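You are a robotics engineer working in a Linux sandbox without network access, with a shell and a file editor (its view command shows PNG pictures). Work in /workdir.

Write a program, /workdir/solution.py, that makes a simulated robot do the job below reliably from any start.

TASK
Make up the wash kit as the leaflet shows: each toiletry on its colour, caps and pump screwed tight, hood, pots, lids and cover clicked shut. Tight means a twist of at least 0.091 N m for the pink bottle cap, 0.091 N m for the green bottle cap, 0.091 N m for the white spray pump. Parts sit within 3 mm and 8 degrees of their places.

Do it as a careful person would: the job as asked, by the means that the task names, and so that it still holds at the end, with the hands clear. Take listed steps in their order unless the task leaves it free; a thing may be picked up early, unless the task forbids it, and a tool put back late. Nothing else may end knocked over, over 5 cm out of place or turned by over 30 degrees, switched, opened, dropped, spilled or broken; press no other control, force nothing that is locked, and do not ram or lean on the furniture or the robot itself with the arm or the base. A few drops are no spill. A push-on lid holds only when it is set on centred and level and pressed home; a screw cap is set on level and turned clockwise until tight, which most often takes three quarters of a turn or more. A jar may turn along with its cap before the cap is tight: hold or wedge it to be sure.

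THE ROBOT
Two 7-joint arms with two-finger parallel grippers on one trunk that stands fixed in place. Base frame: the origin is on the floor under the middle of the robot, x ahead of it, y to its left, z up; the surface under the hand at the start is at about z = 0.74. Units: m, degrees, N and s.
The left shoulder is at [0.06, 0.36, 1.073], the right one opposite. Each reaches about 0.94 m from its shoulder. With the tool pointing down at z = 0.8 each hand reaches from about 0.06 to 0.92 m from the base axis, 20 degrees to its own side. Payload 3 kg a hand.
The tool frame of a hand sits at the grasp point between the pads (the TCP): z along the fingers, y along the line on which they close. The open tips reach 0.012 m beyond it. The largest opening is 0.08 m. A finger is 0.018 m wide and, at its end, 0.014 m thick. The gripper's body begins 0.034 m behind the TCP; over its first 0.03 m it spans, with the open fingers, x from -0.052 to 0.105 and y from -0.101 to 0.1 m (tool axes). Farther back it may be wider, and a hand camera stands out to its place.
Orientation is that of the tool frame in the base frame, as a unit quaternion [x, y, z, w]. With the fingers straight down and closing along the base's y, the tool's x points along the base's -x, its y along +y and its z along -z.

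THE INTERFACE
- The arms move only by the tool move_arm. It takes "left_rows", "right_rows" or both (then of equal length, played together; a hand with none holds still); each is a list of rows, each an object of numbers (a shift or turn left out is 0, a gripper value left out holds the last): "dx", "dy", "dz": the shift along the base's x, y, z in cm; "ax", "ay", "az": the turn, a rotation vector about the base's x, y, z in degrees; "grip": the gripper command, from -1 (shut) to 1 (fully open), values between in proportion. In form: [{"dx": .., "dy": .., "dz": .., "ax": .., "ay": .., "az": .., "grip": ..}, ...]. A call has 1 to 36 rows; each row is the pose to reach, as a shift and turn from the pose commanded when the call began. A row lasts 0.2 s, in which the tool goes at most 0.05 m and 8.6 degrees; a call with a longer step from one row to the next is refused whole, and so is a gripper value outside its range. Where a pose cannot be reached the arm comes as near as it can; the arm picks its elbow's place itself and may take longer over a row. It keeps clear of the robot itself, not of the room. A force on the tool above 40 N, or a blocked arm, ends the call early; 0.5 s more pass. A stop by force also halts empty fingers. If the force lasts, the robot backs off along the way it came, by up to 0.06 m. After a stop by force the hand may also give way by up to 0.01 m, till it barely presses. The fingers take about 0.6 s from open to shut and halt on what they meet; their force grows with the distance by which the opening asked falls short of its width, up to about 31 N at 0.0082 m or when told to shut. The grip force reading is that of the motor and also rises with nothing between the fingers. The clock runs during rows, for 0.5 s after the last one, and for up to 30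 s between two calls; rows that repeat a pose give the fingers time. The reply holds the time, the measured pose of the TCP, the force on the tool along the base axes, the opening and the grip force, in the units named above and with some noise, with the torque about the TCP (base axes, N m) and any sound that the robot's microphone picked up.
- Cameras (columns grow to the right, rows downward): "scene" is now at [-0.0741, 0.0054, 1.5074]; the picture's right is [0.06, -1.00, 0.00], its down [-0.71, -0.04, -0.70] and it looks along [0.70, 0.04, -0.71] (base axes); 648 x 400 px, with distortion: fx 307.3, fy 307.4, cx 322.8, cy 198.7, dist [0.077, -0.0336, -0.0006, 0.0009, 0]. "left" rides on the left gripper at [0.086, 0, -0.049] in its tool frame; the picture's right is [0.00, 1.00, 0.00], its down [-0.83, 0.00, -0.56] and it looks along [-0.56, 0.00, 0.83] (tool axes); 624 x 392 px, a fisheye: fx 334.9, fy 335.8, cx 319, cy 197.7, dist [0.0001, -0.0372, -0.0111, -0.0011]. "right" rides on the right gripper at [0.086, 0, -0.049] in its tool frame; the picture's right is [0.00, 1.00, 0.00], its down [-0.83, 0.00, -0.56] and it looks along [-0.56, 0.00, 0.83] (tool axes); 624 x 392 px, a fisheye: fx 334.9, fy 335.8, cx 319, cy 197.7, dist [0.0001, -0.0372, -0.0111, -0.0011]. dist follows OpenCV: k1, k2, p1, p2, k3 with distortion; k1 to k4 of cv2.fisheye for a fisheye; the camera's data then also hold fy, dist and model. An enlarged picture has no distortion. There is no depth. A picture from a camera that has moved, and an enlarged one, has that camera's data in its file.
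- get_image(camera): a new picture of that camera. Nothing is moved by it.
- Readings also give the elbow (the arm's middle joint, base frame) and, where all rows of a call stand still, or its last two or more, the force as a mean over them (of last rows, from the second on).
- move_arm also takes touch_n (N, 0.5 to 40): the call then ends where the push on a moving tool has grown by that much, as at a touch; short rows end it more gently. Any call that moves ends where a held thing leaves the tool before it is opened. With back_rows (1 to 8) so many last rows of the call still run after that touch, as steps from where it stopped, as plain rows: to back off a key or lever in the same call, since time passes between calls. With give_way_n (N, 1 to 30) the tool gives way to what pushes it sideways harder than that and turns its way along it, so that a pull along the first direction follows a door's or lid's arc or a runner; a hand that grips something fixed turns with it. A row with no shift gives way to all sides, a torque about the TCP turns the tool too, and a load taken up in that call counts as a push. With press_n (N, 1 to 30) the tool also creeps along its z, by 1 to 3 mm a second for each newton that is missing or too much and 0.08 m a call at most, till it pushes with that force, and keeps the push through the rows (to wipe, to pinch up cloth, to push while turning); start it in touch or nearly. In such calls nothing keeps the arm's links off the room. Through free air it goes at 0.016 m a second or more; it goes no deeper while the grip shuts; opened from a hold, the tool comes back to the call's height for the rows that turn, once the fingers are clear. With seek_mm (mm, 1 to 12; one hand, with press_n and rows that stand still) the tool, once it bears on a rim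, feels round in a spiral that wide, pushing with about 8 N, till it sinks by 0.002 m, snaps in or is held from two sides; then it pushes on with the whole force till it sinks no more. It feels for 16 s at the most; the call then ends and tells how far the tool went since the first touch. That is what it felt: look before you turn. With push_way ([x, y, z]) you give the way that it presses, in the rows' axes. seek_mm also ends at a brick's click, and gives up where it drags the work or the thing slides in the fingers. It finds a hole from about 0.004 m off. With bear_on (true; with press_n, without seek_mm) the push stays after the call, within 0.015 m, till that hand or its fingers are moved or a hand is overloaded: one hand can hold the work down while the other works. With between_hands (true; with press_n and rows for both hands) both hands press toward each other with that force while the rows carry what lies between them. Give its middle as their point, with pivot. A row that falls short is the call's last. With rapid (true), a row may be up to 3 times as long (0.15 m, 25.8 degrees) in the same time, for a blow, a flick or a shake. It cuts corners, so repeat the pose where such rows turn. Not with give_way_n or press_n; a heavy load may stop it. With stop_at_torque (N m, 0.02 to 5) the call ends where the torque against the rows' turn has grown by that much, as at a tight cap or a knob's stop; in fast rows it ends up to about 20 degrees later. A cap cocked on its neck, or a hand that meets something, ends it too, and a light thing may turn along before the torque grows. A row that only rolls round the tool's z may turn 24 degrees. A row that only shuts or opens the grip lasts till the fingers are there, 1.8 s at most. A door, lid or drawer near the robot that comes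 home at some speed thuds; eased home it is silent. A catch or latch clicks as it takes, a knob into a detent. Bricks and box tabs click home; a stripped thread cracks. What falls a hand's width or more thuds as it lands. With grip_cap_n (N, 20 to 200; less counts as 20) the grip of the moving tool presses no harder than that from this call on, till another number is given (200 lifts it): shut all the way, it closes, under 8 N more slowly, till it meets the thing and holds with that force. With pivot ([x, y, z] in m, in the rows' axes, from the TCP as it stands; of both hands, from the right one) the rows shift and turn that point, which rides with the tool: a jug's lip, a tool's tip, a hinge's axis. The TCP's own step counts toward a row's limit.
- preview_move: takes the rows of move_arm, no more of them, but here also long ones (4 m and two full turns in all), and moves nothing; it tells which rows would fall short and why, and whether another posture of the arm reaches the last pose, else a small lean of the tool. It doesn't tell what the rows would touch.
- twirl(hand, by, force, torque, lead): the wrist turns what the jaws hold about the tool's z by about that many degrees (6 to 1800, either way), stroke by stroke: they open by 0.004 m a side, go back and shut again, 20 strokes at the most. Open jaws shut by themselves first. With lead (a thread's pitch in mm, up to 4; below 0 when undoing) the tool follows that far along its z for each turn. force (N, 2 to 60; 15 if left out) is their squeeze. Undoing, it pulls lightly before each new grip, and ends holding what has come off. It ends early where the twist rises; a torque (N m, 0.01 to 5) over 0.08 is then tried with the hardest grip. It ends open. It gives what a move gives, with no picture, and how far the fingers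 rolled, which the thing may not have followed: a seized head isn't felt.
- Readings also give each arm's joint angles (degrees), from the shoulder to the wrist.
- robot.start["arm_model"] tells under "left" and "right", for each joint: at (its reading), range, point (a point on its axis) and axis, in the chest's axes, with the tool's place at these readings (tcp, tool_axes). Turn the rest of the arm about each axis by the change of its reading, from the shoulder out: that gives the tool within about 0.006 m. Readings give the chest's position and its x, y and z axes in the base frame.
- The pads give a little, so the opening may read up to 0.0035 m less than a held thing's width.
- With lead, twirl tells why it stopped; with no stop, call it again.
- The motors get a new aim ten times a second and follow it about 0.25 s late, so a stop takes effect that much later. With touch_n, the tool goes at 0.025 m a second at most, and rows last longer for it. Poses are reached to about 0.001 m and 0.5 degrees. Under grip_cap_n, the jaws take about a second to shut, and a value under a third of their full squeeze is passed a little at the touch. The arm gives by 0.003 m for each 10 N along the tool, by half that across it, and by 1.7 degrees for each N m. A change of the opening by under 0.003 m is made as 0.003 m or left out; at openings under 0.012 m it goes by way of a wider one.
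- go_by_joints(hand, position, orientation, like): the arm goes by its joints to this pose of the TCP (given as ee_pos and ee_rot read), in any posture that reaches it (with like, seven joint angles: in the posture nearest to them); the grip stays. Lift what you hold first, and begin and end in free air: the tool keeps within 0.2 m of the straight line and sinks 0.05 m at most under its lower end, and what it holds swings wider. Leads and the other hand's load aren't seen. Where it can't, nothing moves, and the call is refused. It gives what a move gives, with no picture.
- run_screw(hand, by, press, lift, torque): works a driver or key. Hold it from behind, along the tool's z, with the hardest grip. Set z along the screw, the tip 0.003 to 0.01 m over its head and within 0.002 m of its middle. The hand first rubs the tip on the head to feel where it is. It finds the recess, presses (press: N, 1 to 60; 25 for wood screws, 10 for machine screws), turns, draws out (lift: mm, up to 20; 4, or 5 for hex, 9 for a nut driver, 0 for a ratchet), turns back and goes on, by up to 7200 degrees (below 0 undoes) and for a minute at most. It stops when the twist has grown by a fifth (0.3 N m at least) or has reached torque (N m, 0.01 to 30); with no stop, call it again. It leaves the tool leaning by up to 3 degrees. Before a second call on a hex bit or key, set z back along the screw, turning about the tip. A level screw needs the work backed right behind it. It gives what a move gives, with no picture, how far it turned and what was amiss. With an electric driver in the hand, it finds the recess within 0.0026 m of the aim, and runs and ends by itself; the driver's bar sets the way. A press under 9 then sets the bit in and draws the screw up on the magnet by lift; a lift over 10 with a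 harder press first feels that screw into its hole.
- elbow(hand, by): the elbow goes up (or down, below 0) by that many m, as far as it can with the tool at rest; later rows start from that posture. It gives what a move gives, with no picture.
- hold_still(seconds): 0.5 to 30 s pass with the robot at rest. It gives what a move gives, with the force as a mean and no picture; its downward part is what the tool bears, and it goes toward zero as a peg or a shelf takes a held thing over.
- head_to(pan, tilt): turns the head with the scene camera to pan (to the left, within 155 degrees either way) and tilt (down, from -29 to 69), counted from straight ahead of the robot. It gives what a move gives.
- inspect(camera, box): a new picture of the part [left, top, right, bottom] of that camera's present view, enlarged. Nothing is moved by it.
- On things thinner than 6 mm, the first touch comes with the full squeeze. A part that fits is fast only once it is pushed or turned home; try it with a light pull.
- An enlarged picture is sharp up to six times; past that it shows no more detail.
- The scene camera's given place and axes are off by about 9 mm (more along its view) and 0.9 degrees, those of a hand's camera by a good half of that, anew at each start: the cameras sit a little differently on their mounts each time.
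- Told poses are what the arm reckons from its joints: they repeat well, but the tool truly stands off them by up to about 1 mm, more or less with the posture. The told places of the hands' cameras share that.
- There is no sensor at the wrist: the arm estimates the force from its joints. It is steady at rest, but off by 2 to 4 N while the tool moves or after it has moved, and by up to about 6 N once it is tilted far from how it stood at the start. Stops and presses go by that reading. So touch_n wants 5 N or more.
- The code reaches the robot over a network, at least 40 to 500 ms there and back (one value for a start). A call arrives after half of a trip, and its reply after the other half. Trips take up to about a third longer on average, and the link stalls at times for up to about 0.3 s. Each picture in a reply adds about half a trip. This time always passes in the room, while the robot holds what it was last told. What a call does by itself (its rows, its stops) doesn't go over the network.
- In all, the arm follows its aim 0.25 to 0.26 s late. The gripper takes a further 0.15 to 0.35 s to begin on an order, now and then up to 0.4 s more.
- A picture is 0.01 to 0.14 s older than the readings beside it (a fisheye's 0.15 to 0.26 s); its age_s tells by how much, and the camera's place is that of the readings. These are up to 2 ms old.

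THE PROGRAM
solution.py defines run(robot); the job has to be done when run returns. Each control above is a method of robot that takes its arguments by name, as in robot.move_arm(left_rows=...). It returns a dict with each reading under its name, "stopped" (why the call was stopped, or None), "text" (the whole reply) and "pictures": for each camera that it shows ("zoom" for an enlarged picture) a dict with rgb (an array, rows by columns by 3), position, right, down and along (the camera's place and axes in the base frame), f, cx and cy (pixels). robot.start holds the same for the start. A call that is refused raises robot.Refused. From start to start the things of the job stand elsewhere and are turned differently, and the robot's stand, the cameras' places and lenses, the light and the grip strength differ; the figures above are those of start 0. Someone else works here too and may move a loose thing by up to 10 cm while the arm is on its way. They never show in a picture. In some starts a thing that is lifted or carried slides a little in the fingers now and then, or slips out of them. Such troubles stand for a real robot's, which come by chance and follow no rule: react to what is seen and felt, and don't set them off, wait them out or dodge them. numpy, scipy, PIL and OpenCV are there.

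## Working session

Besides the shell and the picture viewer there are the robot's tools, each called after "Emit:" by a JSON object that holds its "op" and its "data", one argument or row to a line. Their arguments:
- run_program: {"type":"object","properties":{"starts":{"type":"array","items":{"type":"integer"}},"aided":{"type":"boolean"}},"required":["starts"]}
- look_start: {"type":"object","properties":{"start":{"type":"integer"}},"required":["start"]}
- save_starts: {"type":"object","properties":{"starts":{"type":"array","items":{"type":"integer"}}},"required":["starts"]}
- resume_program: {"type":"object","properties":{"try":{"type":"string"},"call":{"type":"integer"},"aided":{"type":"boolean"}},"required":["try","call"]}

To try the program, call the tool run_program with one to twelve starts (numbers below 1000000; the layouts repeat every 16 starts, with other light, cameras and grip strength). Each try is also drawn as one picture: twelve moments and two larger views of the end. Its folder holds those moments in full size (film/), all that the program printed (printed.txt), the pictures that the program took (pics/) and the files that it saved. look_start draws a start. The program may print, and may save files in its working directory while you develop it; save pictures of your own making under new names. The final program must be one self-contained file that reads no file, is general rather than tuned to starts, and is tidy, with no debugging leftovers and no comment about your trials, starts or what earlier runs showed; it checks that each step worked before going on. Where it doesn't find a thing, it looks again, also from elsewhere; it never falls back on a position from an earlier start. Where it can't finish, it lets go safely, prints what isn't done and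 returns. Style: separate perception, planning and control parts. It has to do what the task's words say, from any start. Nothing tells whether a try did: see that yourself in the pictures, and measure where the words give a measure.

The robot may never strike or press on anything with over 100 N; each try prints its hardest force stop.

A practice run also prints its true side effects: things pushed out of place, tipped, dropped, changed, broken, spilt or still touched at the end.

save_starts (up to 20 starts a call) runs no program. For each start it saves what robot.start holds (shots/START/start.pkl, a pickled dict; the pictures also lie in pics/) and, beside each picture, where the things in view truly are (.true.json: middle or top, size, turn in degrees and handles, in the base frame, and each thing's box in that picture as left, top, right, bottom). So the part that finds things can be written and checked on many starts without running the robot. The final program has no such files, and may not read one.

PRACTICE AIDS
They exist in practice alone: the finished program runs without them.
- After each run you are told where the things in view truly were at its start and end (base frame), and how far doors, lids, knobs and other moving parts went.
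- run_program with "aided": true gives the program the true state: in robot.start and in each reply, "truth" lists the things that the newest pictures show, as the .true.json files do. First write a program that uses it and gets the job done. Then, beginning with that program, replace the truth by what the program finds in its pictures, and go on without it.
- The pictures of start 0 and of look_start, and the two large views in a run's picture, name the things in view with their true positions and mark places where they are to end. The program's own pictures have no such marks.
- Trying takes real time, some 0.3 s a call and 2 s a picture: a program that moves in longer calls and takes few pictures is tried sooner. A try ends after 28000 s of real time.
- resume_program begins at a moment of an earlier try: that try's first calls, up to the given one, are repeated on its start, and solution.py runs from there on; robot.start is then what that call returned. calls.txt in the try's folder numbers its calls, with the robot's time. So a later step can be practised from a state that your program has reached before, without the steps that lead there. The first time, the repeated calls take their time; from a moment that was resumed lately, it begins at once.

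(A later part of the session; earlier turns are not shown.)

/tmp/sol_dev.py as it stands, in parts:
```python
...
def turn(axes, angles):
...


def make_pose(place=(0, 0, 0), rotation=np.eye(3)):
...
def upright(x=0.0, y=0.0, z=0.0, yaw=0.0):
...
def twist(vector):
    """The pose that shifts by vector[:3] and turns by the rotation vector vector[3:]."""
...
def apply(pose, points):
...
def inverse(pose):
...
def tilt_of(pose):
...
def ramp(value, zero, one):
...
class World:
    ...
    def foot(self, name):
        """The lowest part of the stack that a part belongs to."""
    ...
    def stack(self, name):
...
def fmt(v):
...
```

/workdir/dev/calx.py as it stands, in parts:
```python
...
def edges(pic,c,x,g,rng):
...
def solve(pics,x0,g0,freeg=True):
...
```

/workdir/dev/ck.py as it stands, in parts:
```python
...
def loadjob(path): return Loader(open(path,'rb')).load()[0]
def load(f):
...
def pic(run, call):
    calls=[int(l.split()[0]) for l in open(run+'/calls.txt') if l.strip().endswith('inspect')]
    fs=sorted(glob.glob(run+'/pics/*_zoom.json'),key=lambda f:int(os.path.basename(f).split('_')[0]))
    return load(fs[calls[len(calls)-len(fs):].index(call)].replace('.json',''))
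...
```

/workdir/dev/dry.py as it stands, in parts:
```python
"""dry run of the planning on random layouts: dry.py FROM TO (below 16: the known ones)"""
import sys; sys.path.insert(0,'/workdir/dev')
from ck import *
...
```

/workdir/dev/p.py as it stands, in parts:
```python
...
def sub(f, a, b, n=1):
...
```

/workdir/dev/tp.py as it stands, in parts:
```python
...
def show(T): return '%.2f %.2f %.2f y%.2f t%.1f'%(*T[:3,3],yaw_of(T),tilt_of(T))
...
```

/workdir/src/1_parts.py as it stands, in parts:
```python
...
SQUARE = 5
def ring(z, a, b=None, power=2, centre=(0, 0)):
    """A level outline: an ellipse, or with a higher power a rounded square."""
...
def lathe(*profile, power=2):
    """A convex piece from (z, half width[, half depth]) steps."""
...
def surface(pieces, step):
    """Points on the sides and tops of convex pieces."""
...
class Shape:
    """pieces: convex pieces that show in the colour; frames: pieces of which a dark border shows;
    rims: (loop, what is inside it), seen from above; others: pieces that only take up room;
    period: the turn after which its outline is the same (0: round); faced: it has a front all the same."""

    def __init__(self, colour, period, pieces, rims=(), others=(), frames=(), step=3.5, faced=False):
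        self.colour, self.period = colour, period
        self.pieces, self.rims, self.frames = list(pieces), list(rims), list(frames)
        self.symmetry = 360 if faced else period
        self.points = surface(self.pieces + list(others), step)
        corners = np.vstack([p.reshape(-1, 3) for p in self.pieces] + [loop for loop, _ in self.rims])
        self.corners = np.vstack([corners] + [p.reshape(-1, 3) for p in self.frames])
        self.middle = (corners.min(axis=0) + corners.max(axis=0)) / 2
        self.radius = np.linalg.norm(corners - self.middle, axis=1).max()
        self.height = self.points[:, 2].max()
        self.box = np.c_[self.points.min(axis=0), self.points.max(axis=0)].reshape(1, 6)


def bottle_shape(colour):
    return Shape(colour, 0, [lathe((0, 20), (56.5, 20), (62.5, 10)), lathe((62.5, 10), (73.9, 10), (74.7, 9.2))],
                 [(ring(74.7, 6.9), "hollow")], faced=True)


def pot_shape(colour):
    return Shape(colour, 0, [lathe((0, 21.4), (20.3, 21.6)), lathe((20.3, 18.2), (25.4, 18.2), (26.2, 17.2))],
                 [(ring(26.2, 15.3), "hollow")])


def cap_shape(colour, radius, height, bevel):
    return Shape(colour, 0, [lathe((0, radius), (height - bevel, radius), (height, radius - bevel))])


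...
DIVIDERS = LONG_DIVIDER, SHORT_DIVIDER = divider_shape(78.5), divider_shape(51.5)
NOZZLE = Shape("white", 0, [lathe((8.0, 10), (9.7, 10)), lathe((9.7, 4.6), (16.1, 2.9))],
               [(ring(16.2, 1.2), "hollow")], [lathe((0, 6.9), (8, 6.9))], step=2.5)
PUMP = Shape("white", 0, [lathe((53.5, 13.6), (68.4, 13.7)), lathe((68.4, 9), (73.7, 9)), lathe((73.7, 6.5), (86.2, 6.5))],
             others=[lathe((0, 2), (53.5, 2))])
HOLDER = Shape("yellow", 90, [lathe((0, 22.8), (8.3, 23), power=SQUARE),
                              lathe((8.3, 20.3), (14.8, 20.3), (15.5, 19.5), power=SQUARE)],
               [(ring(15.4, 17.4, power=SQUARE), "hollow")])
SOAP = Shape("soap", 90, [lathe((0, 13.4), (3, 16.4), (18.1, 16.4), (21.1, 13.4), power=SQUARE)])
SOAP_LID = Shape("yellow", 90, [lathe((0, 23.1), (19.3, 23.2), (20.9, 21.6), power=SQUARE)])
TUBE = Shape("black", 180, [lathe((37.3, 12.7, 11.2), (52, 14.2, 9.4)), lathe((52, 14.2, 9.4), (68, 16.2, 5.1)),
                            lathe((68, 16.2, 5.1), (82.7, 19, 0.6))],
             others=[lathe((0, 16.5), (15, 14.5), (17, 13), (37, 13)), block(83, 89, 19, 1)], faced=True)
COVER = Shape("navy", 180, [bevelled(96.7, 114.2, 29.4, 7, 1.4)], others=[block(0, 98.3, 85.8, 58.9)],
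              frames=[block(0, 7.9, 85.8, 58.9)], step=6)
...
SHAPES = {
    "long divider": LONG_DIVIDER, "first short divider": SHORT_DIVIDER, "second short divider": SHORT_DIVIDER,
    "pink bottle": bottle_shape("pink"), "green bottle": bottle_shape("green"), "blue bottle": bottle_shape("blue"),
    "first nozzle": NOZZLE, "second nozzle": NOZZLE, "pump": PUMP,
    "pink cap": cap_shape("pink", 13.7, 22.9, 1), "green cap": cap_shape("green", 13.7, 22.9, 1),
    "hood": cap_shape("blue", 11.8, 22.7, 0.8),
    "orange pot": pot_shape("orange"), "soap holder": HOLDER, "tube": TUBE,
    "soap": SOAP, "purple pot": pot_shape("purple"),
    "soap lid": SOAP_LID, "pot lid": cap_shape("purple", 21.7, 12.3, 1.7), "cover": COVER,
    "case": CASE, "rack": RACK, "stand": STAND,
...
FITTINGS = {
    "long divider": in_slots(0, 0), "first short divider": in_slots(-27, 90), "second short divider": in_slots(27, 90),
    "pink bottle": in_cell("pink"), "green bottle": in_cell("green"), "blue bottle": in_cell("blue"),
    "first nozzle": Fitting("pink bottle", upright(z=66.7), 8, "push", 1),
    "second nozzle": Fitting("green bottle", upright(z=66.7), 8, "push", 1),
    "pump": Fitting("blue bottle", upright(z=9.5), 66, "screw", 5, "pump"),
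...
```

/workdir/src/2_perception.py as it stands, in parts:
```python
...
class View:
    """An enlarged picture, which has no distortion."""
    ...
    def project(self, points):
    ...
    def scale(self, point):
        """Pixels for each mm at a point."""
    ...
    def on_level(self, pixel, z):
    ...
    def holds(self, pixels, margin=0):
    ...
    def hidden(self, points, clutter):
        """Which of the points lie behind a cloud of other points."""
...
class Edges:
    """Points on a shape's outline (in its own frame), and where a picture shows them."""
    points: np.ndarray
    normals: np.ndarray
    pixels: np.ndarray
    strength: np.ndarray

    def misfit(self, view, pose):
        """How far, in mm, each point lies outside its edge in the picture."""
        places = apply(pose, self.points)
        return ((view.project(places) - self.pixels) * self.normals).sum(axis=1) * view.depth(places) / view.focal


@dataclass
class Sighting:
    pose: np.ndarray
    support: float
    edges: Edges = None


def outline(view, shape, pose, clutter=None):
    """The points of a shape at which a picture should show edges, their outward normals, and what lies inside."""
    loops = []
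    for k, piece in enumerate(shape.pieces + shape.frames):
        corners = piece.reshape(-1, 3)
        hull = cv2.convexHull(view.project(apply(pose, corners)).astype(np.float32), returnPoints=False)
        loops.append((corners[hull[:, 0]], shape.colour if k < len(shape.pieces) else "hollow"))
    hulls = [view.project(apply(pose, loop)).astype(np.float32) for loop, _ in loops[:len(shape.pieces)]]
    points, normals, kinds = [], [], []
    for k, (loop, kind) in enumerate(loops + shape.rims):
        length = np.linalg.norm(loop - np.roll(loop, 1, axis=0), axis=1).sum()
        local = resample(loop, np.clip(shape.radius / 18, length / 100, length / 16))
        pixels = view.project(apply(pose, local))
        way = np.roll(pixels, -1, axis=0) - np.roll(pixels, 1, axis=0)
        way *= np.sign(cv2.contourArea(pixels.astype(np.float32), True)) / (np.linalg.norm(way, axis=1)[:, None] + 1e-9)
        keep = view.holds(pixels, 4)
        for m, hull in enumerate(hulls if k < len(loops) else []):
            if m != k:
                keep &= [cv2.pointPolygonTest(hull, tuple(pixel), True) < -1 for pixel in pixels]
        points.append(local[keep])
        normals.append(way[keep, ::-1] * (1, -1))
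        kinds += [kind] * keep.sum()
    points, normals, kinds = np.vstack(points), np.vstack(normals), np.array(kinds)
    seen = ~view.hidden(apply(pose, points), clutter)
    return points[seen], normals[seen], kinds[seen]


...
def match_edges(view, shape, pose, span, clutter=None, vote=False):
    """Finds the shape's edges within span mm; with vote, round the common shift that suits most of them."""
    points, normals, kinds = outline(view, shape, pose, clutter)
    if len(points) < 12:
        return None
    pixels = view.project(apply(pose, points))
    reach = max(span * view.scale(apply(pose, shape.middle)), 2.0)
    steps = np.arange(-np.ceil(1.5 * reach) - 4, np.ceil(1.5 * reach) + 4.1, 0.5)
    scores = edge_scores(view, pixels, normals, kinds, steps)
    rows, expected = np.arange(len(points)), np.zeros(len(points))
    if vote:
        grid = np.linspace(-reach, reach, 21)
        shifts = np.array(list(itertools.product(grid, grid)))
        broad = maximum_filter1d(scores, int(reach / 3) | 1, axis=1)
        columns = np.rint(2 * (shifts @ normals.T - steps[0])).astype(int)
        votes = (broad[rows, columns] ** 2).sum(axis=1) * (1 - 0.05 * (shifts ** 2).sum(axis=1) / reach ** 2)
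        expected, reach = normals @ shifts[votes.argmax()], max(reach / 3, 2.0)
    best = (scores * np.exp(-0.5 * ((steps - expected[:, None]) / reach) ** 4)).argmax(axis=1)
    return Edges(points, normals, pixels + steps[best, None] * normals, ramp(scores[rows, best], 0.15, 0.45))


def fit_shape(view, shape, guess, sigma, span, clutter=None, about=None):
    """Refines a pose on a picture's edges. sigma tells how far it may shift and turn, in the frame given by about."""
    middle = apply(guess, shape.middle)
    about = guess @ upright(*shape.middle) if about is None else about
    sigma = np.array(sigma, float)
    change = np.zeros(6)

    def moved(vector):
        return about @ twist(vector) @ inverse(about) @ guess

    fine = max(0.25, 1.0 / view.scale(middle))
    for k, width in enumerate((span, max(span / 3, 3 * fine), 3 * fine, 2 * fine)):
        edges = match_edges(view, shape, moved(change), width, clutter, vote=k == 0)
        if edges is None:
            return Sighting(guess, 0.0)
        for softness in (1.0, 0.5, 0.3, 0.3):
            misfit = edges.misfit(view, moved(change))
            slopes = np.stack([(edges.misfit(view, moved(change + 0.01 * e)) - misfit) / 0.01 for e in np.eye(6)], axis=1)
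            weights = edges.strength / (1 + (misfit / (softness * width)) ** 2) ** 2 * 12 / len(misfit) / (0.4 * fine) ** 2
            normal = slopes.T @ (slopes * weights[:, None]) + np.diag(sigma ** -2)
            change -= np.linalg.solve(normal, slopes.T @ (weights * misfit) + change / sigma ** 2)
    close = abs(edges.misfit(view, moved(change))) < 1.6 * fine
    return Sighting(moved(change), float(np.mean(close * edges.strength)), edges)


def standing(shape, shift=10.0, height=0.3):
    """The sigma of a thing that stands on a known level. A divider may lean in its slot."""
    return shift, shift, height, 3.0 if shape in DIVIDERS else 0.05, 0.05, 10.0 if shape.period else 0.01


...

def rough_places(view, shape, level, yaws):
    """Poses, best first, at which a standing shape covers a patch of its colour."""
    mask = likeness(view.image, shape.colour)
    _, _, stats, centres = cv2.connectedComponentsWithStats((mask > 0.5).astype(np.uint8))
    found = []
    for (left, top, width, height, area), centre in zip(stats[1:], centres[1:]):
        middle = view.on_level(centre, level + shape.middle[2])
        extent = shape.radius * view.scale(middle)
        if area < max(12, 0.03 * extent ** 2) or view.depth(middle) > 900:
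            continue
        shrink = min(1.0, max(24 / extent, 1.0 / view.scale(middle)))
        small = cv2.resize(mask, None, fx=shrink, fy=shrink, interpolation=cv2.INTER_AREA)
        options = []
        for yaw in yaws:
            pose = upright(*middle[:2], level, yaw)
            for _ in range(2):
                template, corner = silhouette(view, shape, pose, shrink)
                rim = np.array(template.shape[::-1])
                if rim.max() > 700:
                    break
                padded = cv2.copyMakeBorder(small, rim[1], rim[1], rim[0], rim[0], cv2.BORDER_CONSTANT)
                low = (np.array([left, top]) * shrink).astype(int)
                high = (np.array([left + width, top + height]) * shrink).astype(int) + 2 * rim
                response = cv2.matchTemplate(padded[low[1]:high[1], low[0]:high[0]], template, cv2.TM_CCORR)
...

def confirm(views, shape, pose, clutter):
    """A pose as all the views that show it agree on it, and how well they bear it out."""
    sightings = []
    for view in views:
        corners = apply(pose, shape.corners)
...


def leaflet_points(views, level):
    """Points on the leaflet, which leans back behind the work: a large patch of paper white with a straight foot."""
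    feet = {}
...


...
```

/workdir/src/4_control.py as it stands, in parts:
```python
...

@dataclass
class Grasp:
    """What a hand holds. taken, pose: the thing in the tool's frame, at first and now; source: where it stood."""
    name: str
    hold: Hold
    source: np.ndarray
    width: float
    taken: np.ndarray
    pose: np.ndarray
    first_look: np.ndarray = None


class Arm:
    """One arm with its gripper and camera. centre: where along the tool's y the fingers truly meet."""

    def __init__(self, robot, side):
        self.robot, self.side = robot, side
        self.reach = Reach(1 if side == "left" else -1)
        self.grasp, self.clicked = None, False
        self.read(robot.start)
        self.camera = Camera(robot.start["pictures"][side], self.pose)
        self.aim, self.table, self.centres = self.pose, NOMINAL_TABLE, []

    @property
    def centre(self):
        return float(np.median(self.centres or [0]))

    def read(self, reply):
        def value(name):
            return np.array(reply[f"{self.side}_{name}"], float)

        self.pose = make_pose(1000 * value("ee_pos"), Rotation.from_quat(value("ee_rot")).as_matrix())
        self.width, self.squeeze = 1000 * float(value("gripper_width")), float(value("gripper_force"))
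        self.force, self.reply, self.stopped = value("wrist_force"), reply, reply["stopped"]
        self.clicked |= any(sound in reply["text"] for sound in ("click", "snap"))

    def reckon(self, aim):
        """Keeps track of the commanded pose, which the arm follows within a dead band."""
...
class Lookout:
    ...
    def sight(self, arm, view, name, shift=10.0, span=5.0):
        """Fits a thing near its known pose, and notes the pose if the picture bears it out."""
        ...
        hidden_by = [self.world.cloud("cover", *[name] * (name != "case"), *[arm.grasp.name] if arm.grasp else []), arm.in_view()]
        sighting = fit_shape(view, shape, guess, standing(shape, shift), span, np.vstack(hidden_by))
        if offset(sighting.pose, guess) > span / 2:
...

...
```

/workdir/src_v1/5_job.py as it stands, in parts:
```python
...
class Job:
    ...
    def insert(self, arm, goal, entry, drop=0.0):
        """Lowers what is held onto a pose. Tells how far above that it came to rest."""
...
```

View /tmp/m.png

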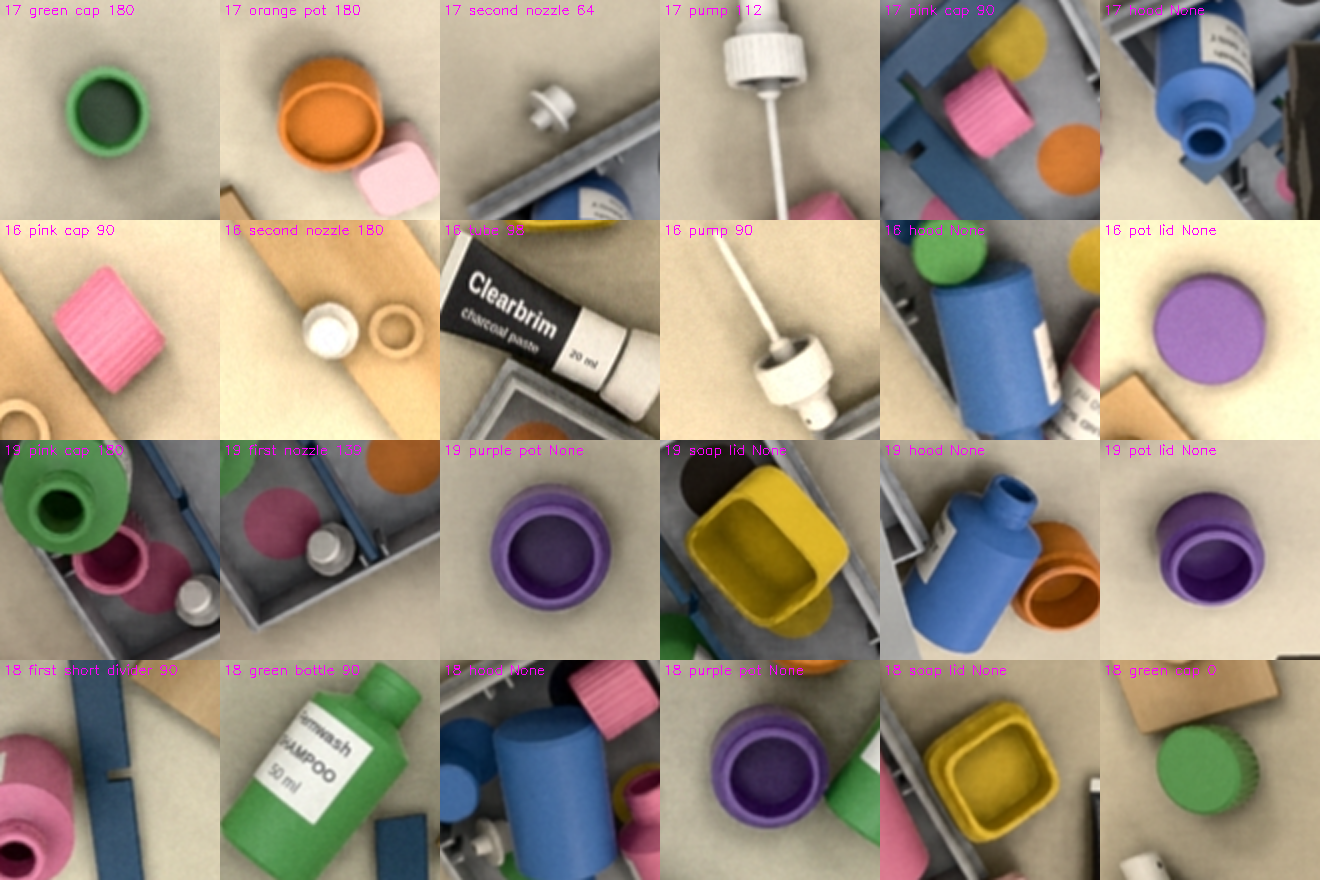

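```bash
cd /workdir && cp -r src src_v2 && cat dev/p.py && cat dev/dry.py && cat > /tmp/e1.py <<'EOF'
import sys; sys.path.insert(0,'/workdir/dev')
from p import sub
P='/workdir/src/1_parts.py'; V='/workdir/src/2_perception.py'; C='/workdir/src/4_control.py'
sub(P,'''    rims: (loop, what is inside it), seen from above; others: pieces that only take up room;''',
 '''    rims: (loop, what is inside it), seen from where it runs anticlockwise; others: pieces that only take up room;''')
sub(P,'''        self.pieces, self.rims, self.frames = list(pieces), list(rims), list(frames)
''','''        self.pieces, self.rims, self.frames, self.others = list(pieces), list(rims), list(frames), list(others)
''')
sub(P,"surface(self.pieces + list(others), step)","surface(self.pieces + self.others, step)")
sub(P,'''def bottle_shape(colour):''','''def hollow_foot(radius, power=2):
    return ring(0, radius, power=power)[::-1], "hollow"


def bottle_shape(colour):''')
sub(P,'''[(ring(26.2, 15.3), "hollow")])''','''[(ring(26.2, 15.3), "hollow"), hollow_foot(18.4)])''')
sub(P,'''def cap_shape(colour, radius, height, bevel):
    return Shape(colour, 0, [lathe((0, radius), (height - bevel, radius), (height, radius - bevel))])''',
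'''def cap_shape(colour, radius, height, bevel, bore):
    return Shape(colour, 0, [lathe((0, radius), (height - bevel, radius), (height, radius - bevel))], [hollow_foot(bore)])''')
sub(P,'''(20.9, 21.6), power=SQUARE)])''','''(20.9, 21.6), power=SQUARE)], [hollow_foot(20.4, SQUARE)])''')
sub(P,'''cap_shape("pink", 13.7, 22.9, 1), "green cap": cap_shape("green", 13.7, 22.9, 1),''','''cap_shape("pink", 13.7, 22.9, 1, 10.5), "green cap": cap_shape("green", 13.7, 22.9, 1, 10.5),''')
sub(P,'''cap_shape("blue", 11.8, 22.7, 0.8)''','''cap_shape("blue", 11.8, 22.7, 0.8, 9.3)''')
sub(P,'''cap_shape("purple", 21.7, 12.3, 1.7)''','''cap_shape("purple", 21.7, 12.3, 1.7, 18.4)''')
open(P,'a').write('''
@dataclass
class Fall:
    """How a part may lie after a fall. tilts: about its x, the one on its side first; waists: (height, width) at
    which the fingers can take it then; steady: the tilt from which it drops back onto its foot."""
    tilts: tuple
    waists: tuple = ()
    steady: float = 0.0


FALLS = {
    **{shape: Fall((90,)) for shape in DIVIDERS},
    **{SHAPES[f"{colour} bottle"]: Fall((90,), ((46, 40),), 10) for colour in ("pink", "green", "blue")},
    **{SHAPES[f"{colour} cap"]: Fall((90, 180), ((12, 27.4),), 24) for colour in ("pink", "green")},
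    **{SHAPES[f"{colour} pot"]: Fall((90, 180), ((12, 43),), 24) for colour in ("orange", "purple")},
    SHAPES["hood"]: Fall((90, 180), ((12, 23.6),), 22),
    SHAPES["pot lid"]: Fall((90, 180), ((8, 43.4), (3, 43.4)), 30),
    NOZZLE: Fall((64, 139), ((8.9, 20),), 16),
    PUMP: Fall((90, 112), ((61, 27.4),)),
    HOLDER: Fall((90, 180), ((6, 46), (2, 46)), 30),
    SOAP: Fall((90,), ((11, 32.8),), 28),
    SOAP_LID: Fall((90, 180), ((11, 46.3),), 30),
    TUBE: Fall((98,), ((54, 28.8),), 6),
    COVER: Fall(()),
}


def uncovered(shape):
    """A shape with all that shows of it when it does not stand in anything."""
    return Shape("white", 0, shape.pieces + shape.others, shape.rims) if shape.colour == "white" else shape


def resting(shape, rotation):
    """The pose in which a shape, so turned, lies on z = 0 with its middle over the origin."""
    return make_pose(-np.r_[(rotation @ shape.middle)[:2], (shape.points @ rotation[2]).min()], rotation)

''')
# ---- perception
sub(V,'''    strength: np.ndarray

    def misfit''','''    strength: np.ndarray
    hollow: np.ndarray

    def misfit''')
sub(V,'''class Sighting:
    pose: np.ndarray
    support: float
    edges: Edges = None
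''','''class Sighting:
    """support: the share of the expected edges that show; detail: the share that are the rims of hollows and show."""
    pose: np.ndarray
    support: float
    edges: Edges = None
    detail: float = 0.0

    @property
    def merit(self):
        return self.support + 0.5 * self.detail
''')
sub(V,'''        way = np.roll(pixels, -1, axis=0) - np.roll(pixels, 1, axis=0)
        way *= np.sign(cv2.contourArea(pixels.astype(np.float32), True)) / (np.linalg.norm(way, axis=1)[:, None] + 1e-9)
        keep = view.holds(pixels, 4)
''','''        way, area = np.roll(pixels, -1, axis=0) - np.roll(pixels, 1, axis=0), cv2.contourArea(pixels.astype(np.float32), True)
        way *= np.sign(area) / (np.linalg.norm(way, axis=1)[:, None] + 1e-9)
        keep = view.holds(pixels, 4) & (k < len(loops) or area < -0.03 * cv2.arcLength(pixels.astype(np.float32), True) ** 2)
''')
sub(V,'''ramp(scores[rows, best], 0.15, 0.45))''','''ramp(scores[rows, best], 0.15, 0.45), kinds == "hollow")''')
s=open(V).read()
a=s.index('def fit_shape('); b=s.index('def standing(')
s=s[:a]+'''def fit_shape(views, shape, guess, sigma, span, clutter=None, about=None):
    """Refines a pose on the edges in pictures. sigma tells how far it may shift and turn, in the frame given by about."""
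    middle = apply(guess, shape.middle)
    about = guess @ upright(*shape.middle) if about is None else about
    sigma = np.array(sigma, float)
    change = np.zeros(6)

    def moved(vector):
        return about @ twist(vector) @ inverse(about) @ guess

    def misfit_at(vector):
        return np.concatenate([edges.misfit(view, moved(vector)) for view, edges in matches])

    fine = max(0.25, *(1.0 / view.scale(middle) for view in views))
    for k, width in enumerate((span, max(span / 3, 3 * fine), 3 * fine, 2 * fine)):
        matches = [(view, edges) for view in views if (edges := match_edges(view, shape, moved(change), width, clutter, vote=k == 0))]
        if not matches:
            return Sighting(guess, 0.0)
        strength = np.concatenate([edges.strength for _, edges in matches])
        for softness in (1.0, 0.5, 0.3, 0.3):
            misfit = misfit_at(change)
            slopes = np.stack([(misfit_at(change + 0.01 * e) - misfit) / 0.01 for e in np.eye(6)], axis=1)
            weights = strength / (1 + (misfit / (softness * width)) ** 2) ** 2 * 12 * len(matches) / len(misfit) / (0.4 * fine) ** 2
            normal = slopes.T @ (slopes * weights[:, None]) + np.diag(sigma ** -2)
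            change -= np.linalg.solve(normal, slopes.T @ (weights * misfit) + change / sigma ** 2)
    shown = strength * (abs(misfit_at(change)) < 1.6 * fine)
    hollow = np.concatenate([edges.hollow for _, edges in matches])
    return Sighting(moved(change), float(shown.mean()), matches[0][1], float(np.mean(shown * hollow)))


'''+s[b:]
s=s.replace('fit_shape(view, ','fit_shape([view], ')
open(V,'w').write(s)
s=open(C).read().replace('fit_shape(view, ','fit_shape([view], '); open(C,'w').write(s)
sub(V,'''def rough_places(view, shape, level, yaws):
    """Poses, best first, at which a standing shape covers a patch of its colour."""''','''def rough_places(view, shape, level, yaws, rest=np.eye(4)):
    """Poses, best first, at which a shape that stands, or lies as rest tells, covers a patch of its colour."""''')
sub(V,"view.on_level(centre, level + shape.middle[2])","view.on_level(centre, level + apply(rest, shape.middle)[2])")
sub(V,"pose = upright(*middle[:2], level, yaw)\n","pose = upright(*middle[:2], level, yaw) @ rest\n")
s=open(V).read()
a=s.index('def confirm('); b=s.index('def leaflet_points(')
s=s[:a]+'''def showing(views, shape, pose, clutter):
    """The views that have most of a shape in plain sight."""
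    corners = apply(pose, shape.corners)
    return [view for view in views if (view.holds(view.project(corners)) & ~view.hidden(corners, clutter)).mean() > 0.75]


def confirm(views, shape, pose, clutter):
    """A pose as all the views that show it agree on it, and how well they bear it out."""
    sightings = [fit_shape([view], shape, pose, standing(shape, 2), 3, clutter) for view in showing(views, shape, pose, clutter)]
    if not sightings:
        return Sighting(pose, 0.0)
    best, count = max(sightings, key=lambda sighting: sighting.support), len(sightings)
    return Sighting(best.pose, (sum(s.support for s in sightings) + 0.3) / (count + 0.5), detail=sum(s.detail for s in sightings) / count)


def detect_fallen(views, shape, level, clutter):
    """Sightings, each in two views or more, of a shape that may lie in any way and on anything."""
    def fit(among, pose, span):
        own_axis = 8.0 if shape.period else 0.01
        return fit_shape(among, whole, pose, (12, 12, 12, 10, 10, own_axis), span, clutter)

    whole, seeds, sightings = uncovered(shape), [], []
    for view, tilt in itertools.product(views, (0, *FALLS[shape].tilts)):
        yaws = np.arange(0, 360 if tilt % 180 else shape.period or 1, 400 / whole.radius)
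        for pose in rough_places(view, whole, level, yaws, resting(whole, turn("x", tilt)))[:3]:
            flip = upright(*apply(pose, whole.middle), 180) @ upright(*-apply(pose, whole.middle))
            seeds += [fit([view], way, 4) for way in (pose, flip @ pose)[:1 + bool(tilt % 180)]]
    for seed in sorted(seeds, key=lambda seed: -seed.merit)[:12]:
        among = showing(views, whole, seed.pose, clutter)
        if seed.support > 0.5 and len(among) > 1:
            sighting = fit(among, fit(among, seed.pose, 8).pose, 2)
            sightings.append(replace(sighting, support=(len(among) * sighting.support + 0.3) / (len(among) + 0.5)))
    return [s for s in sightings if -3 < apply(s.pose, shape.points)[:, 2].min() - level < 60]


'''+s[b:]
open(V,'w').write(s)
EOF
python3 /tmp/e1.py && cat > dev/tfall.py <<'EOF'
import sys; sys.path.insert(0,'/workdir/dev')
from ck import *
import time
tiles=[]
for s in map(int,sys.argv[1:]):
    run='/workdir/runs/041_start%d'%s; job=loadjob(run+'/ck02.pkl')
    for r in pickle.load(open(run+'/drops.pkl','rb')):
        n=r['name']; arm=getattr(job.crew,r['side']); T=r['truth']; shape=SHAPES[n]
        calls=[int(l.split()[0]) for l in open(run+'/calls.txt') if l.strip().endswith('inspect')]; k=calls.index(r['call'])
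        views=[View(pic(run,c),arm.camera) for c in calls[k-1:k+1]]
        clutter=np.vstack([apply(p,SHAPES[m].points) for m,p in r['poses'].items() if m!=n and m!='cover' and (m not in FITTINGS or r['bases'].get(m)!=FITTINGS[m].base)])
        t=time.time(); S=sorted(detect_fallen(views,shape,arm.table,clutter),key=lambda s:-s.merit); t=time.time()-t
        line='%d %-20s %.1fs true %s |'%(s,n,t,T and (fmt(1000*np.array(T['centre'])),T['tilt']))
        if T: S.sort(key=lambda s:np.linalg.norm(s.pose[:2,3]-1000*np.array(T['centre'][:2]))>60)
        shown=[]
        for q in S:
            c=apply(q.pose,(0,0,shape.height/2))
            if any(np.linalg.norm(c-d)<8 and z@q.pose[:3,2]>.9 for d,z in shown) or len(shown)>1: continue
            shown.append((c,q.pose[:3,2])); line+=' %.2f/%.2f t%.0f %s'%(q.support,q.merit,tilt_of(q.pose),fmt(c-1000*np.array(T['centre'])) if T else fmt(np.rint(c)))
        print(line)
EOF
(python3 dev/tfall.py 16 17 > /tmp/a.txt &) ; python3 dev/tfall.py 18 19 > /tmp/b.txt; sleep 8; cat /tmp/a.txt /tmp/b.txt | sed 's/\.0 / /g; s/\.0\]/]/g'
```

```text
import re
def sub(f, a, b, n=1):
    s=open(f).read(); assert s.count(a)>=1, (f,a); assert n==0 or s.count(a)==n, (f,a,s.count(a)); open(f,'w').write(s.replace(a,b))
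"""dry run of the planning on random layouts: dry.py FROM TO (below 16: the known ones)"""
import sys; sys.path.insert(0,'/workdir/dev')
from ck import *
import sol_dev as S, time, copy
LAY=pickle.load(open('/workdir/dev/layouts.pkl','rb'))
def layout(seed):
    rng=np.random.default_rng(seed); keys=sorted(LAY)
    def leaflet(sc):
        f=sc[sc[:,2]<745]; f=f[(f[:,1]>-200)|(f[:,0]>990)]
        lines=[abs(f[:,0]-x-s*f[:,1])<6 for x in range(850,1080,2) for s in np.arange(-.4,.4,.02)]
        return f[max(lines,key=np.sum)]
    if seed in LAY:
        poses,bases,sc=copy.deepcopy(LAY[seed]); f=leaflet(sc)
        poses={n:upright(*p[:2,3],740+(BOARDS[bases[n]][n][2,3] if bases.get(n) else 0),yaw_of(p)) for n,p in poses.items()}
    else:
      while True:
        f=leaflet(LAY[rng.choice(keys)][2]); poses={}; bases={}
        prints=[(f[:,:2]@BEARINGS).max(axis=0)]
        for n in ['case','rack','stand','cover']+[n for n in SEARCH_ORDER if n not in ('rack','stand','cover')]:
            for k in range(200):
                p=LAY[rng.choice(keys)][0][n]
                p=upright(*p[:2,3]+rng.normal(0,12,2),740,yaw_of(LAY[rng.choice(keys)][0][n])+rng.normal(0,4))
                fp=footprint(SHAPES[n],p)
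                if p[0,3]>545 and min(floor_gap(fp,o) for o in prints)>19: break
            else: break
            poses[n]=p; prints.append(fp)
            for m,slot in BOARDS.get(n,{}).items(): poses[m]=p@slot; bases[m]=n
        else: break
    return poses,bases,(f[:,None]+np.linspace(0,1,25)[:,None]*LEAFLET_SLOPE).reshape(-1,3)
class Fake:
    start=pickle.load(open('/workdir/shots/0/start.pkl','rb'))
LINES=[]
S.note=lambda *a,**k: LINES.append(' '.join(fmt(v) for v in a))
def play(self,poses,opening=None,wait=0,**o):
    self.pose=self.aim=poses[-1]; self.stopped=None; self.force=np.zeros(3)
    for p in poses:
        sp,ro,be=self.reach.posture(p)
        if sp>718 or abs(ro)>160: LINES.append('REACH %s %.0f %.0f %.0f'%(fmt(p),sp,ro,be)); break
    if opening is not None: self.width=opening
S.Arm.play=play
def grip(self,opening):
    self.width=opening+2.5 if opening<self.width else opening; self.squeeze=10
    if getattr(self,'expect',None) and opening<self.expect: self.width=self.expect
S.Arm.grip=grip
take0=S.Handler.take
def take(self,arm,name,way): arm.expect=way.hold.width; take0(self,arm,name,way)
S.Handler.take=take
S.Arm.can_reach=lambda self,*c: True
S.Arm.look=lambda self,p: None
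S.Arm.settle=lambda *a,**k: None
S.Lookout.sight=lambda self,arm,view,name,*a: Sighting(self.world.poses[name],1.0)
S.Lookout.read_label=S.Lookout.watch_hold=lambda *a: None
S.Lookout.lie_of=lambda self,arm,name: self.world.seat(name)
def lower(self,arm,goal,entry,rest=0,drop=0,*a,**k):
    tool=goal@inverse(arm.grasp.pose); arm.play([raised(tool,drop)]); arm.clicked=False; return tool
S.Handler.lower=lower
S.Handler.screw=lambda *a: None
def push(self,arm,tool,forces): arm.clicked=len(forces)>1
S.Handler.push=push
def dry(seed,verbose=False):
    LINES.clear(); job=Job(Fake()); w=job.world; w.poses,w.bases,w.scenery=layout(seed); t=time.time(); res='ok'
    for arm in job.crew.arms: arm.table=740.0
    try:
        for step,*a in job.steps()[1:]: step(*a)
        job.withdraw()
    except Exception as e:
        res='FAIL %s %r'%(a[-1:],e)
        if verbose or not isinstance(e,Trouble): traceback.print_exc()
    ev=[l[:60] for l in LINES if l.startswith(('TROUBLE','REACH'))]; moved=[l.split('(')[0][10:-1] for l in LINES if l.startswith('set aside')]
    print(seed,res,'%.0fs'%(time.time()-t),'moved',moved,[e.replace('TROUBLE there is no way to take the','B') for e in ev[:6]],flush=True)
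    if verbose: print('\n'.join(l for l in LINES if 'plan' in l or l[0]!=' '))
    return job
if __name__=='__main__':
    if len(sys.argv)==2: dry(int(sys.argv[1]),True)
    else:
        for s in range(*map(int,sys.argv[1:])): dry(s)
16 long divider         3.9s true ('[845 324 758]', 0) | 0.91/0.91 t0 [0.9 -0.9 -3.6]
16 first short divider  3.0s true ('[759 249 749]', 95) | 0.92/0.92 t84 [-0.7 -0.3 -2] 0.92/0.92 t96 [-0.7 -0.3 -2]
16 second short divider 2.7s true ('[758 249 749]', 95) | 0.91/0.91 t96 [0 -0.8 -2.4] 0.91/0.91 t83 [0 -0.8 -2.4]
16 pink bottle          0.8s true ('[687 31 764]', 90) | 0.89/0.89 t89 [-0.1 0.6 -0.9] 0.63/0.63 t98 [-2.5 -0.6 0.5]
16 green bottle         0.8s true ('[786 152 778]', 0) | 0.85/0.93 t0 [0.2 -0.5 -3.2] 0.40/0.40 t93 [6.1 -5.6 9.9]
16 blue bottle          1.0s true ('[696 8 771]', 78) | 0.83/0.87 t76 [0.5 0.5 -2.6]
16 first nozzle         3.1s true ('[684 -65 752]', 0) | 0.92/1.00 t2 [0.6 0.2 -0.6] 0.90/0.97 t29 [0.3 0.4 0.5]
16 second nozzle        4.1s true ('[706 -285 756]', 180) | 0.91/0.97 t50 [-0.1 0.9 -2.9] 0.92/0.92 t176 [0.5 0.8 -2.6]
16 pump                 4.1s true ('[719 -131 753]', 90) | 0.90/0.90 t92 [-0.2 1.1 -0.3]
16 pink cap             1.2s true ('[638 -223 754]', 90) | 0.68/0.83 t102 [17.6 250.1 9.7] 0.62/0.71 t149 [19.4 251.5 8.8]
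16 green cap            1.8s true ('[691 -42 758]', 11) | 0.79/0.89 t93 [-1.1 -0 -1.2] 0.84/0.84 t11 [-0.7 0.4 -0.3]
16 hood                 1.9s true None | 0.87/1.04 t93 [693 -116 750] 0.92/0.92 t89 [694 -116 749]
16 soap holder          1.9s true ('[596 142 748]', 0) | 0.92/1.17 t1 [0.9 1 -2.9] 0.52/0.69 t85 [45.5 -133.8 16.9]
16 orange pot           1.4s true ('[675 168 753]', 0) | 0.92/1.12 t1 [-0.3 0.1 -1]
16 tube                 2.7s true ('[619 102 750]', 98) | 0.92/0.92 t98 [-0.9 -0.4 0.2] 0.54/0.54 t87 [32.3 -227 25.3]
16 soap                 1.0s true ('[566 59 750]', 180) | 0.92/0.92 t4 [-0.8 -0.7 -1.9]
16 purple pot           1.2s true None | 0.88/1.08 t2 [635 146 753]
16 soap lid             2.2s true None | 0.92/0.92 t2 [794 -24 749]
16 pot lid              0.9s true None | 0.92/0.92 t4 [635 -378 746] 0.64/0.71 t176 [635 -378 745]
17 long divider         6.6s true ('[692 41 759]', 88) | 0.92/0.92 t88 [-1.1 0.2 -0.6] 0.92/0.92 t92 [-1 0.2 -0.7]
17 second short divider 4.5s true ('[692 -20 758]', 89) | 0.92/0.92 t88 [-0.9 0.6 -1.1] 0.92/0.92 t93 [-1 0.6 -1]
17 pink bottle          1.0s true ('[774 -63 760]', 90) | 0.92/1.00 t88 [-0.5 1.6 -0.4] 0.65/0.65 t95 [-3.7 -3.8 5.4]
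17 green bottle         1.2s true ('[831 147 778]', 0) | 0.87/0.95 t1 [-1.4 0.8 -1.4]
17 blue bottle          1.3s true ('[694 -57 781]', 0) | 0.84/0.92 t1 [-0.7 1.1 -0.1] 0.46/0.49 t95 [1.3 -4.6 8]
17 first nozzle         3.4s true ('[630 -57 752]', 0) | 0.92/0.99 t3 [1.1 0.4 -1.5] 0.92/0.92 t161 [1.1 0.5 -1]
17 second nozzle        3.4s true ('[682 -102 749]', 64) | 0.92/0.92 t69 [0.6 1.1 -2.2] 0.92/1.00 t5 [-50.6 45.5 1.5]
17 pump                 6.0s true ('[755 -139 762]', 112) | 0.46/0.46 t4 [-119.3 150 47.2] 0.44/0.44 t13 [-99.6 117.1 39.7]
17 pink cap             2.2s true ('[661 16 758]', 90) | 0.90/1.02 t91 [1.2 1.4 -2.4] 0.83/0.92 t95 [2.4 1.6 -6.3]
17 green cap            1.8s true ('[631 -136 752]', 180) | 0.92/1.12 t177 [1.3 -0.1 -4.1] 0.72/0.90 t170 [212.1 290.7 28.4]
17 hood                 1.5s true None | 0.92/0.92 t1 [615 -236 749] 0.79/0.91 t91 [615 -236 750]
17 soap holder          1.9s true ('[598 109 748]', 0) | 0.92/1.17 t0 [-0.4 0.9 -2.4]
17 orange pot           1.6s true ('[678 192 753]', 180) | 0.92/1.15 t178 [1.1 2.3 -3.3] 0.83/1.00 t89 [-3.6 -3.7 4.8]
17 tube                 2.2s true ('[715 439 784]', 0) | 0.86/0.86 t2 [-1 0.9 0.4] 0.61/0.61 t123 [4 2.7 -10.5]
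17 soap                 1.5s true ('[670 239 750]', 0) | 0.91/0.91 t3 [-1.5 0.1 -0.7]
17 purple pot           1.2s true None | 0.92/1.13 t1 [669 375 750]
17 pot lid              1.0s true None | 0.92/0.92 t13 [664 -270 756] 0.92/0.92 t31 [663 -269 755]
18 long divider         4.7s true ('[842 287 758]', 0) | 0.92/0.92 t0 [1.6 -2.8 -2.8]
18 first short divider  3.5s true ('[756 161 742]', 90) |
18 second short divider 3.4s true ('[748 257 758]', 1) | 0.92/0.92 t2 [1.7 -2.7 -3.8] 0.91/0.91 t91 [8.5 -99.4 -18.4]
18 pink bottle          0.9s true ('[692 18 764]', 90) | 0.82/0.82 t88 [0.9 -3.3 -2.3] 0.73/0.76 t94 [2.6 14.2 -4.2]
18 green bottle         0.8s true ('[689 201 760]', 90) |
18 blue bottle          1.4s true ('[673 -20 764]', 90) | 0.92/0.92 t90 [0.5 -2.2 -4.2] 0.61/0.61 t97 [-1.1 -4.6 -0.9]
18 first nozzle         2.1s true ('[703 -18 753]', 75) | 0.80/0.89 t5 [-17.4 229.4 17.6] 0.77/0.77 t152 [-16.1 232.3 13.6]
18 second nozzle        3.2s true ('[703 -18 753]', 75) | 0.92/1.00 t1 [-4.1 -103.4 -4.2] 0.91/0.98 t32 [-4.1 -103.3 -4]
18 pump                 4.7s true ('[787 -110 753]', 90) | 0.92/0.92 t88 [-0.4 -0.9 -0.1]
18 pink cap             2.2s true ('[634 -55 758]', 92) | 0.90/1.00 t91 [0.1 -0.3 -0.7] 0.92/0.92 t95 [0.9 -0.4 -1.8]
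18 green cap            1.6s true ('[738 -163 752]', 0) | 0.86/1.05 t90 [-1.3 0.9 1.8] 0.92/0.92 t2 [0.1 -0.5 -0.5]
18 hood                 1.5s true None | 0.80/0.89 t93 [711 -48 754] 0.86/0.86 t3 [706 -50 755]
18 soap holder          1.7s true ('[588 46 755]', 19) | 0.92/1.15 t19 [-0.3 -0.8 -0.6] 0.91/0.91 t174 [234.3 -156.5 -3.9]
18 orange pot           1.3s true ('[641 220 753]', 0) | 0.92/1.14 t1 [-0.1 -0.2 -2.2]
18 tube                 2.4s true ('[564 119 750]', 98) | 0.83/0.83 t101 [-0.9 -3.3 0.9] 0.46/0.46 t82 [232.4 53.3 26.2]
18 soap                 1.6s true ('[614 98 758]', 60) | 0.92/0.92 t120 [0.9 -1.8 -1.6] 0.92/0.92 t60 [0.9 -1.8 -1.6]
18 purple pot           1.3s true None | 0.92/1.12 t0 [659 160 750]
18 soap lid             2.2s true None | 0.92/0.92 t52 [702 -16 782] 0.83/0.83 t108 [698 -16 784]
18 pot lid              1.8s true None | 0.92/1.16 t176 [557 -4 747] 0.86/1.07 t179 [658 162 752]
19 long divider         4.3s true ('[670 -1 764]', 7) |
19 first short divider  2.6s true ('[775 239 757]', 0) | 0.91/0.91 t3 [0.5 0.1 -1.4]
19 pink bottle          1.2s true ('[776 88 778]', 0) | 0.83/0.92 t0 [0.5 -1 -1.7]
19 green bottle         1.0s true ('[696 -2 781]', 0) | 0.81/0.89 t1 [0.1 -0.9 -0.7] 0.43/0.48 t82 [2 -5.9 1.5]
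19 blue bottle          1.7s true ('[598 99 760]', 90) | 0.92/0.92 t89 [0 -0.4 -2.6] 0.57/0.57 t92 [2.1 1.1 1.9]
19 first nozzle         3.2s true ('[685 70 752]', 139) | 0.88/0.94 t46 [-0.2 1 -1.3] 0.92/0.92 t163 [0.5 1.2 -2.9]
19 second nozzle        3.5s true ('[685 70 752]', 139) | 0.92/0.92 t152 [-0.1 1 -1.8] 0.92/0.92 t133 [-0.6 1.2 -1.2]
19 pump                 4.8s true ('[802 -133 753]', 90) | 0.92/0.92 t89 [0.5 0.9 -1.2] 0.75/0.75 t122 [-7.5 2.6 12.4]
19 pink cap             1.8s true ('[703 33 756]', 180) | 0.81/1.00 t178 [-0.3 0.4 -1.5] 0.79/0.92 t165 [-12.5 2.3 29.3]
19 green cap            1.9s true ('[633 -140 752]', 0) | 0.92/0.92 t1 [-0.3 0.6 -1.5] 0.76/0.86 t179 [-0.3 0.6 -2.3]
19 hood                 2.0s true None | 0.92/0.92 t1 [630 -188 750] 0.77/0.89 t90 [630 -188 748]
19 soap holder          1.4s true ('[694 244 748]', 0) | 0.92/1.18 t1 [-0.7 -1.1 -1]
19 orange pot           0.3s true ('[272 38 13]', 180) |
19 tube                 2.8s true ('[667 40 781]', 58) | 0.52/0.52 t11 [-34.4 -73.8 10] 0.44/0.44 t97 [131.9 17.5 5.9]
19 soap                 0.6s true ('[-227 694 16]', 90) |
19 purple pot           1.4s true None | 0.92/1.12 t0 [628 161 752]
19 soap lid             1.2s true None | 0.92/1.15 t147 [636 -29 764] 0.81/1.00 t166 [637 -29 761]
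19 pot lid              1.9s true None | 0.87/1.08 t180 [628 161 752] 0.92/0.92 t12 [627 160 751]
```

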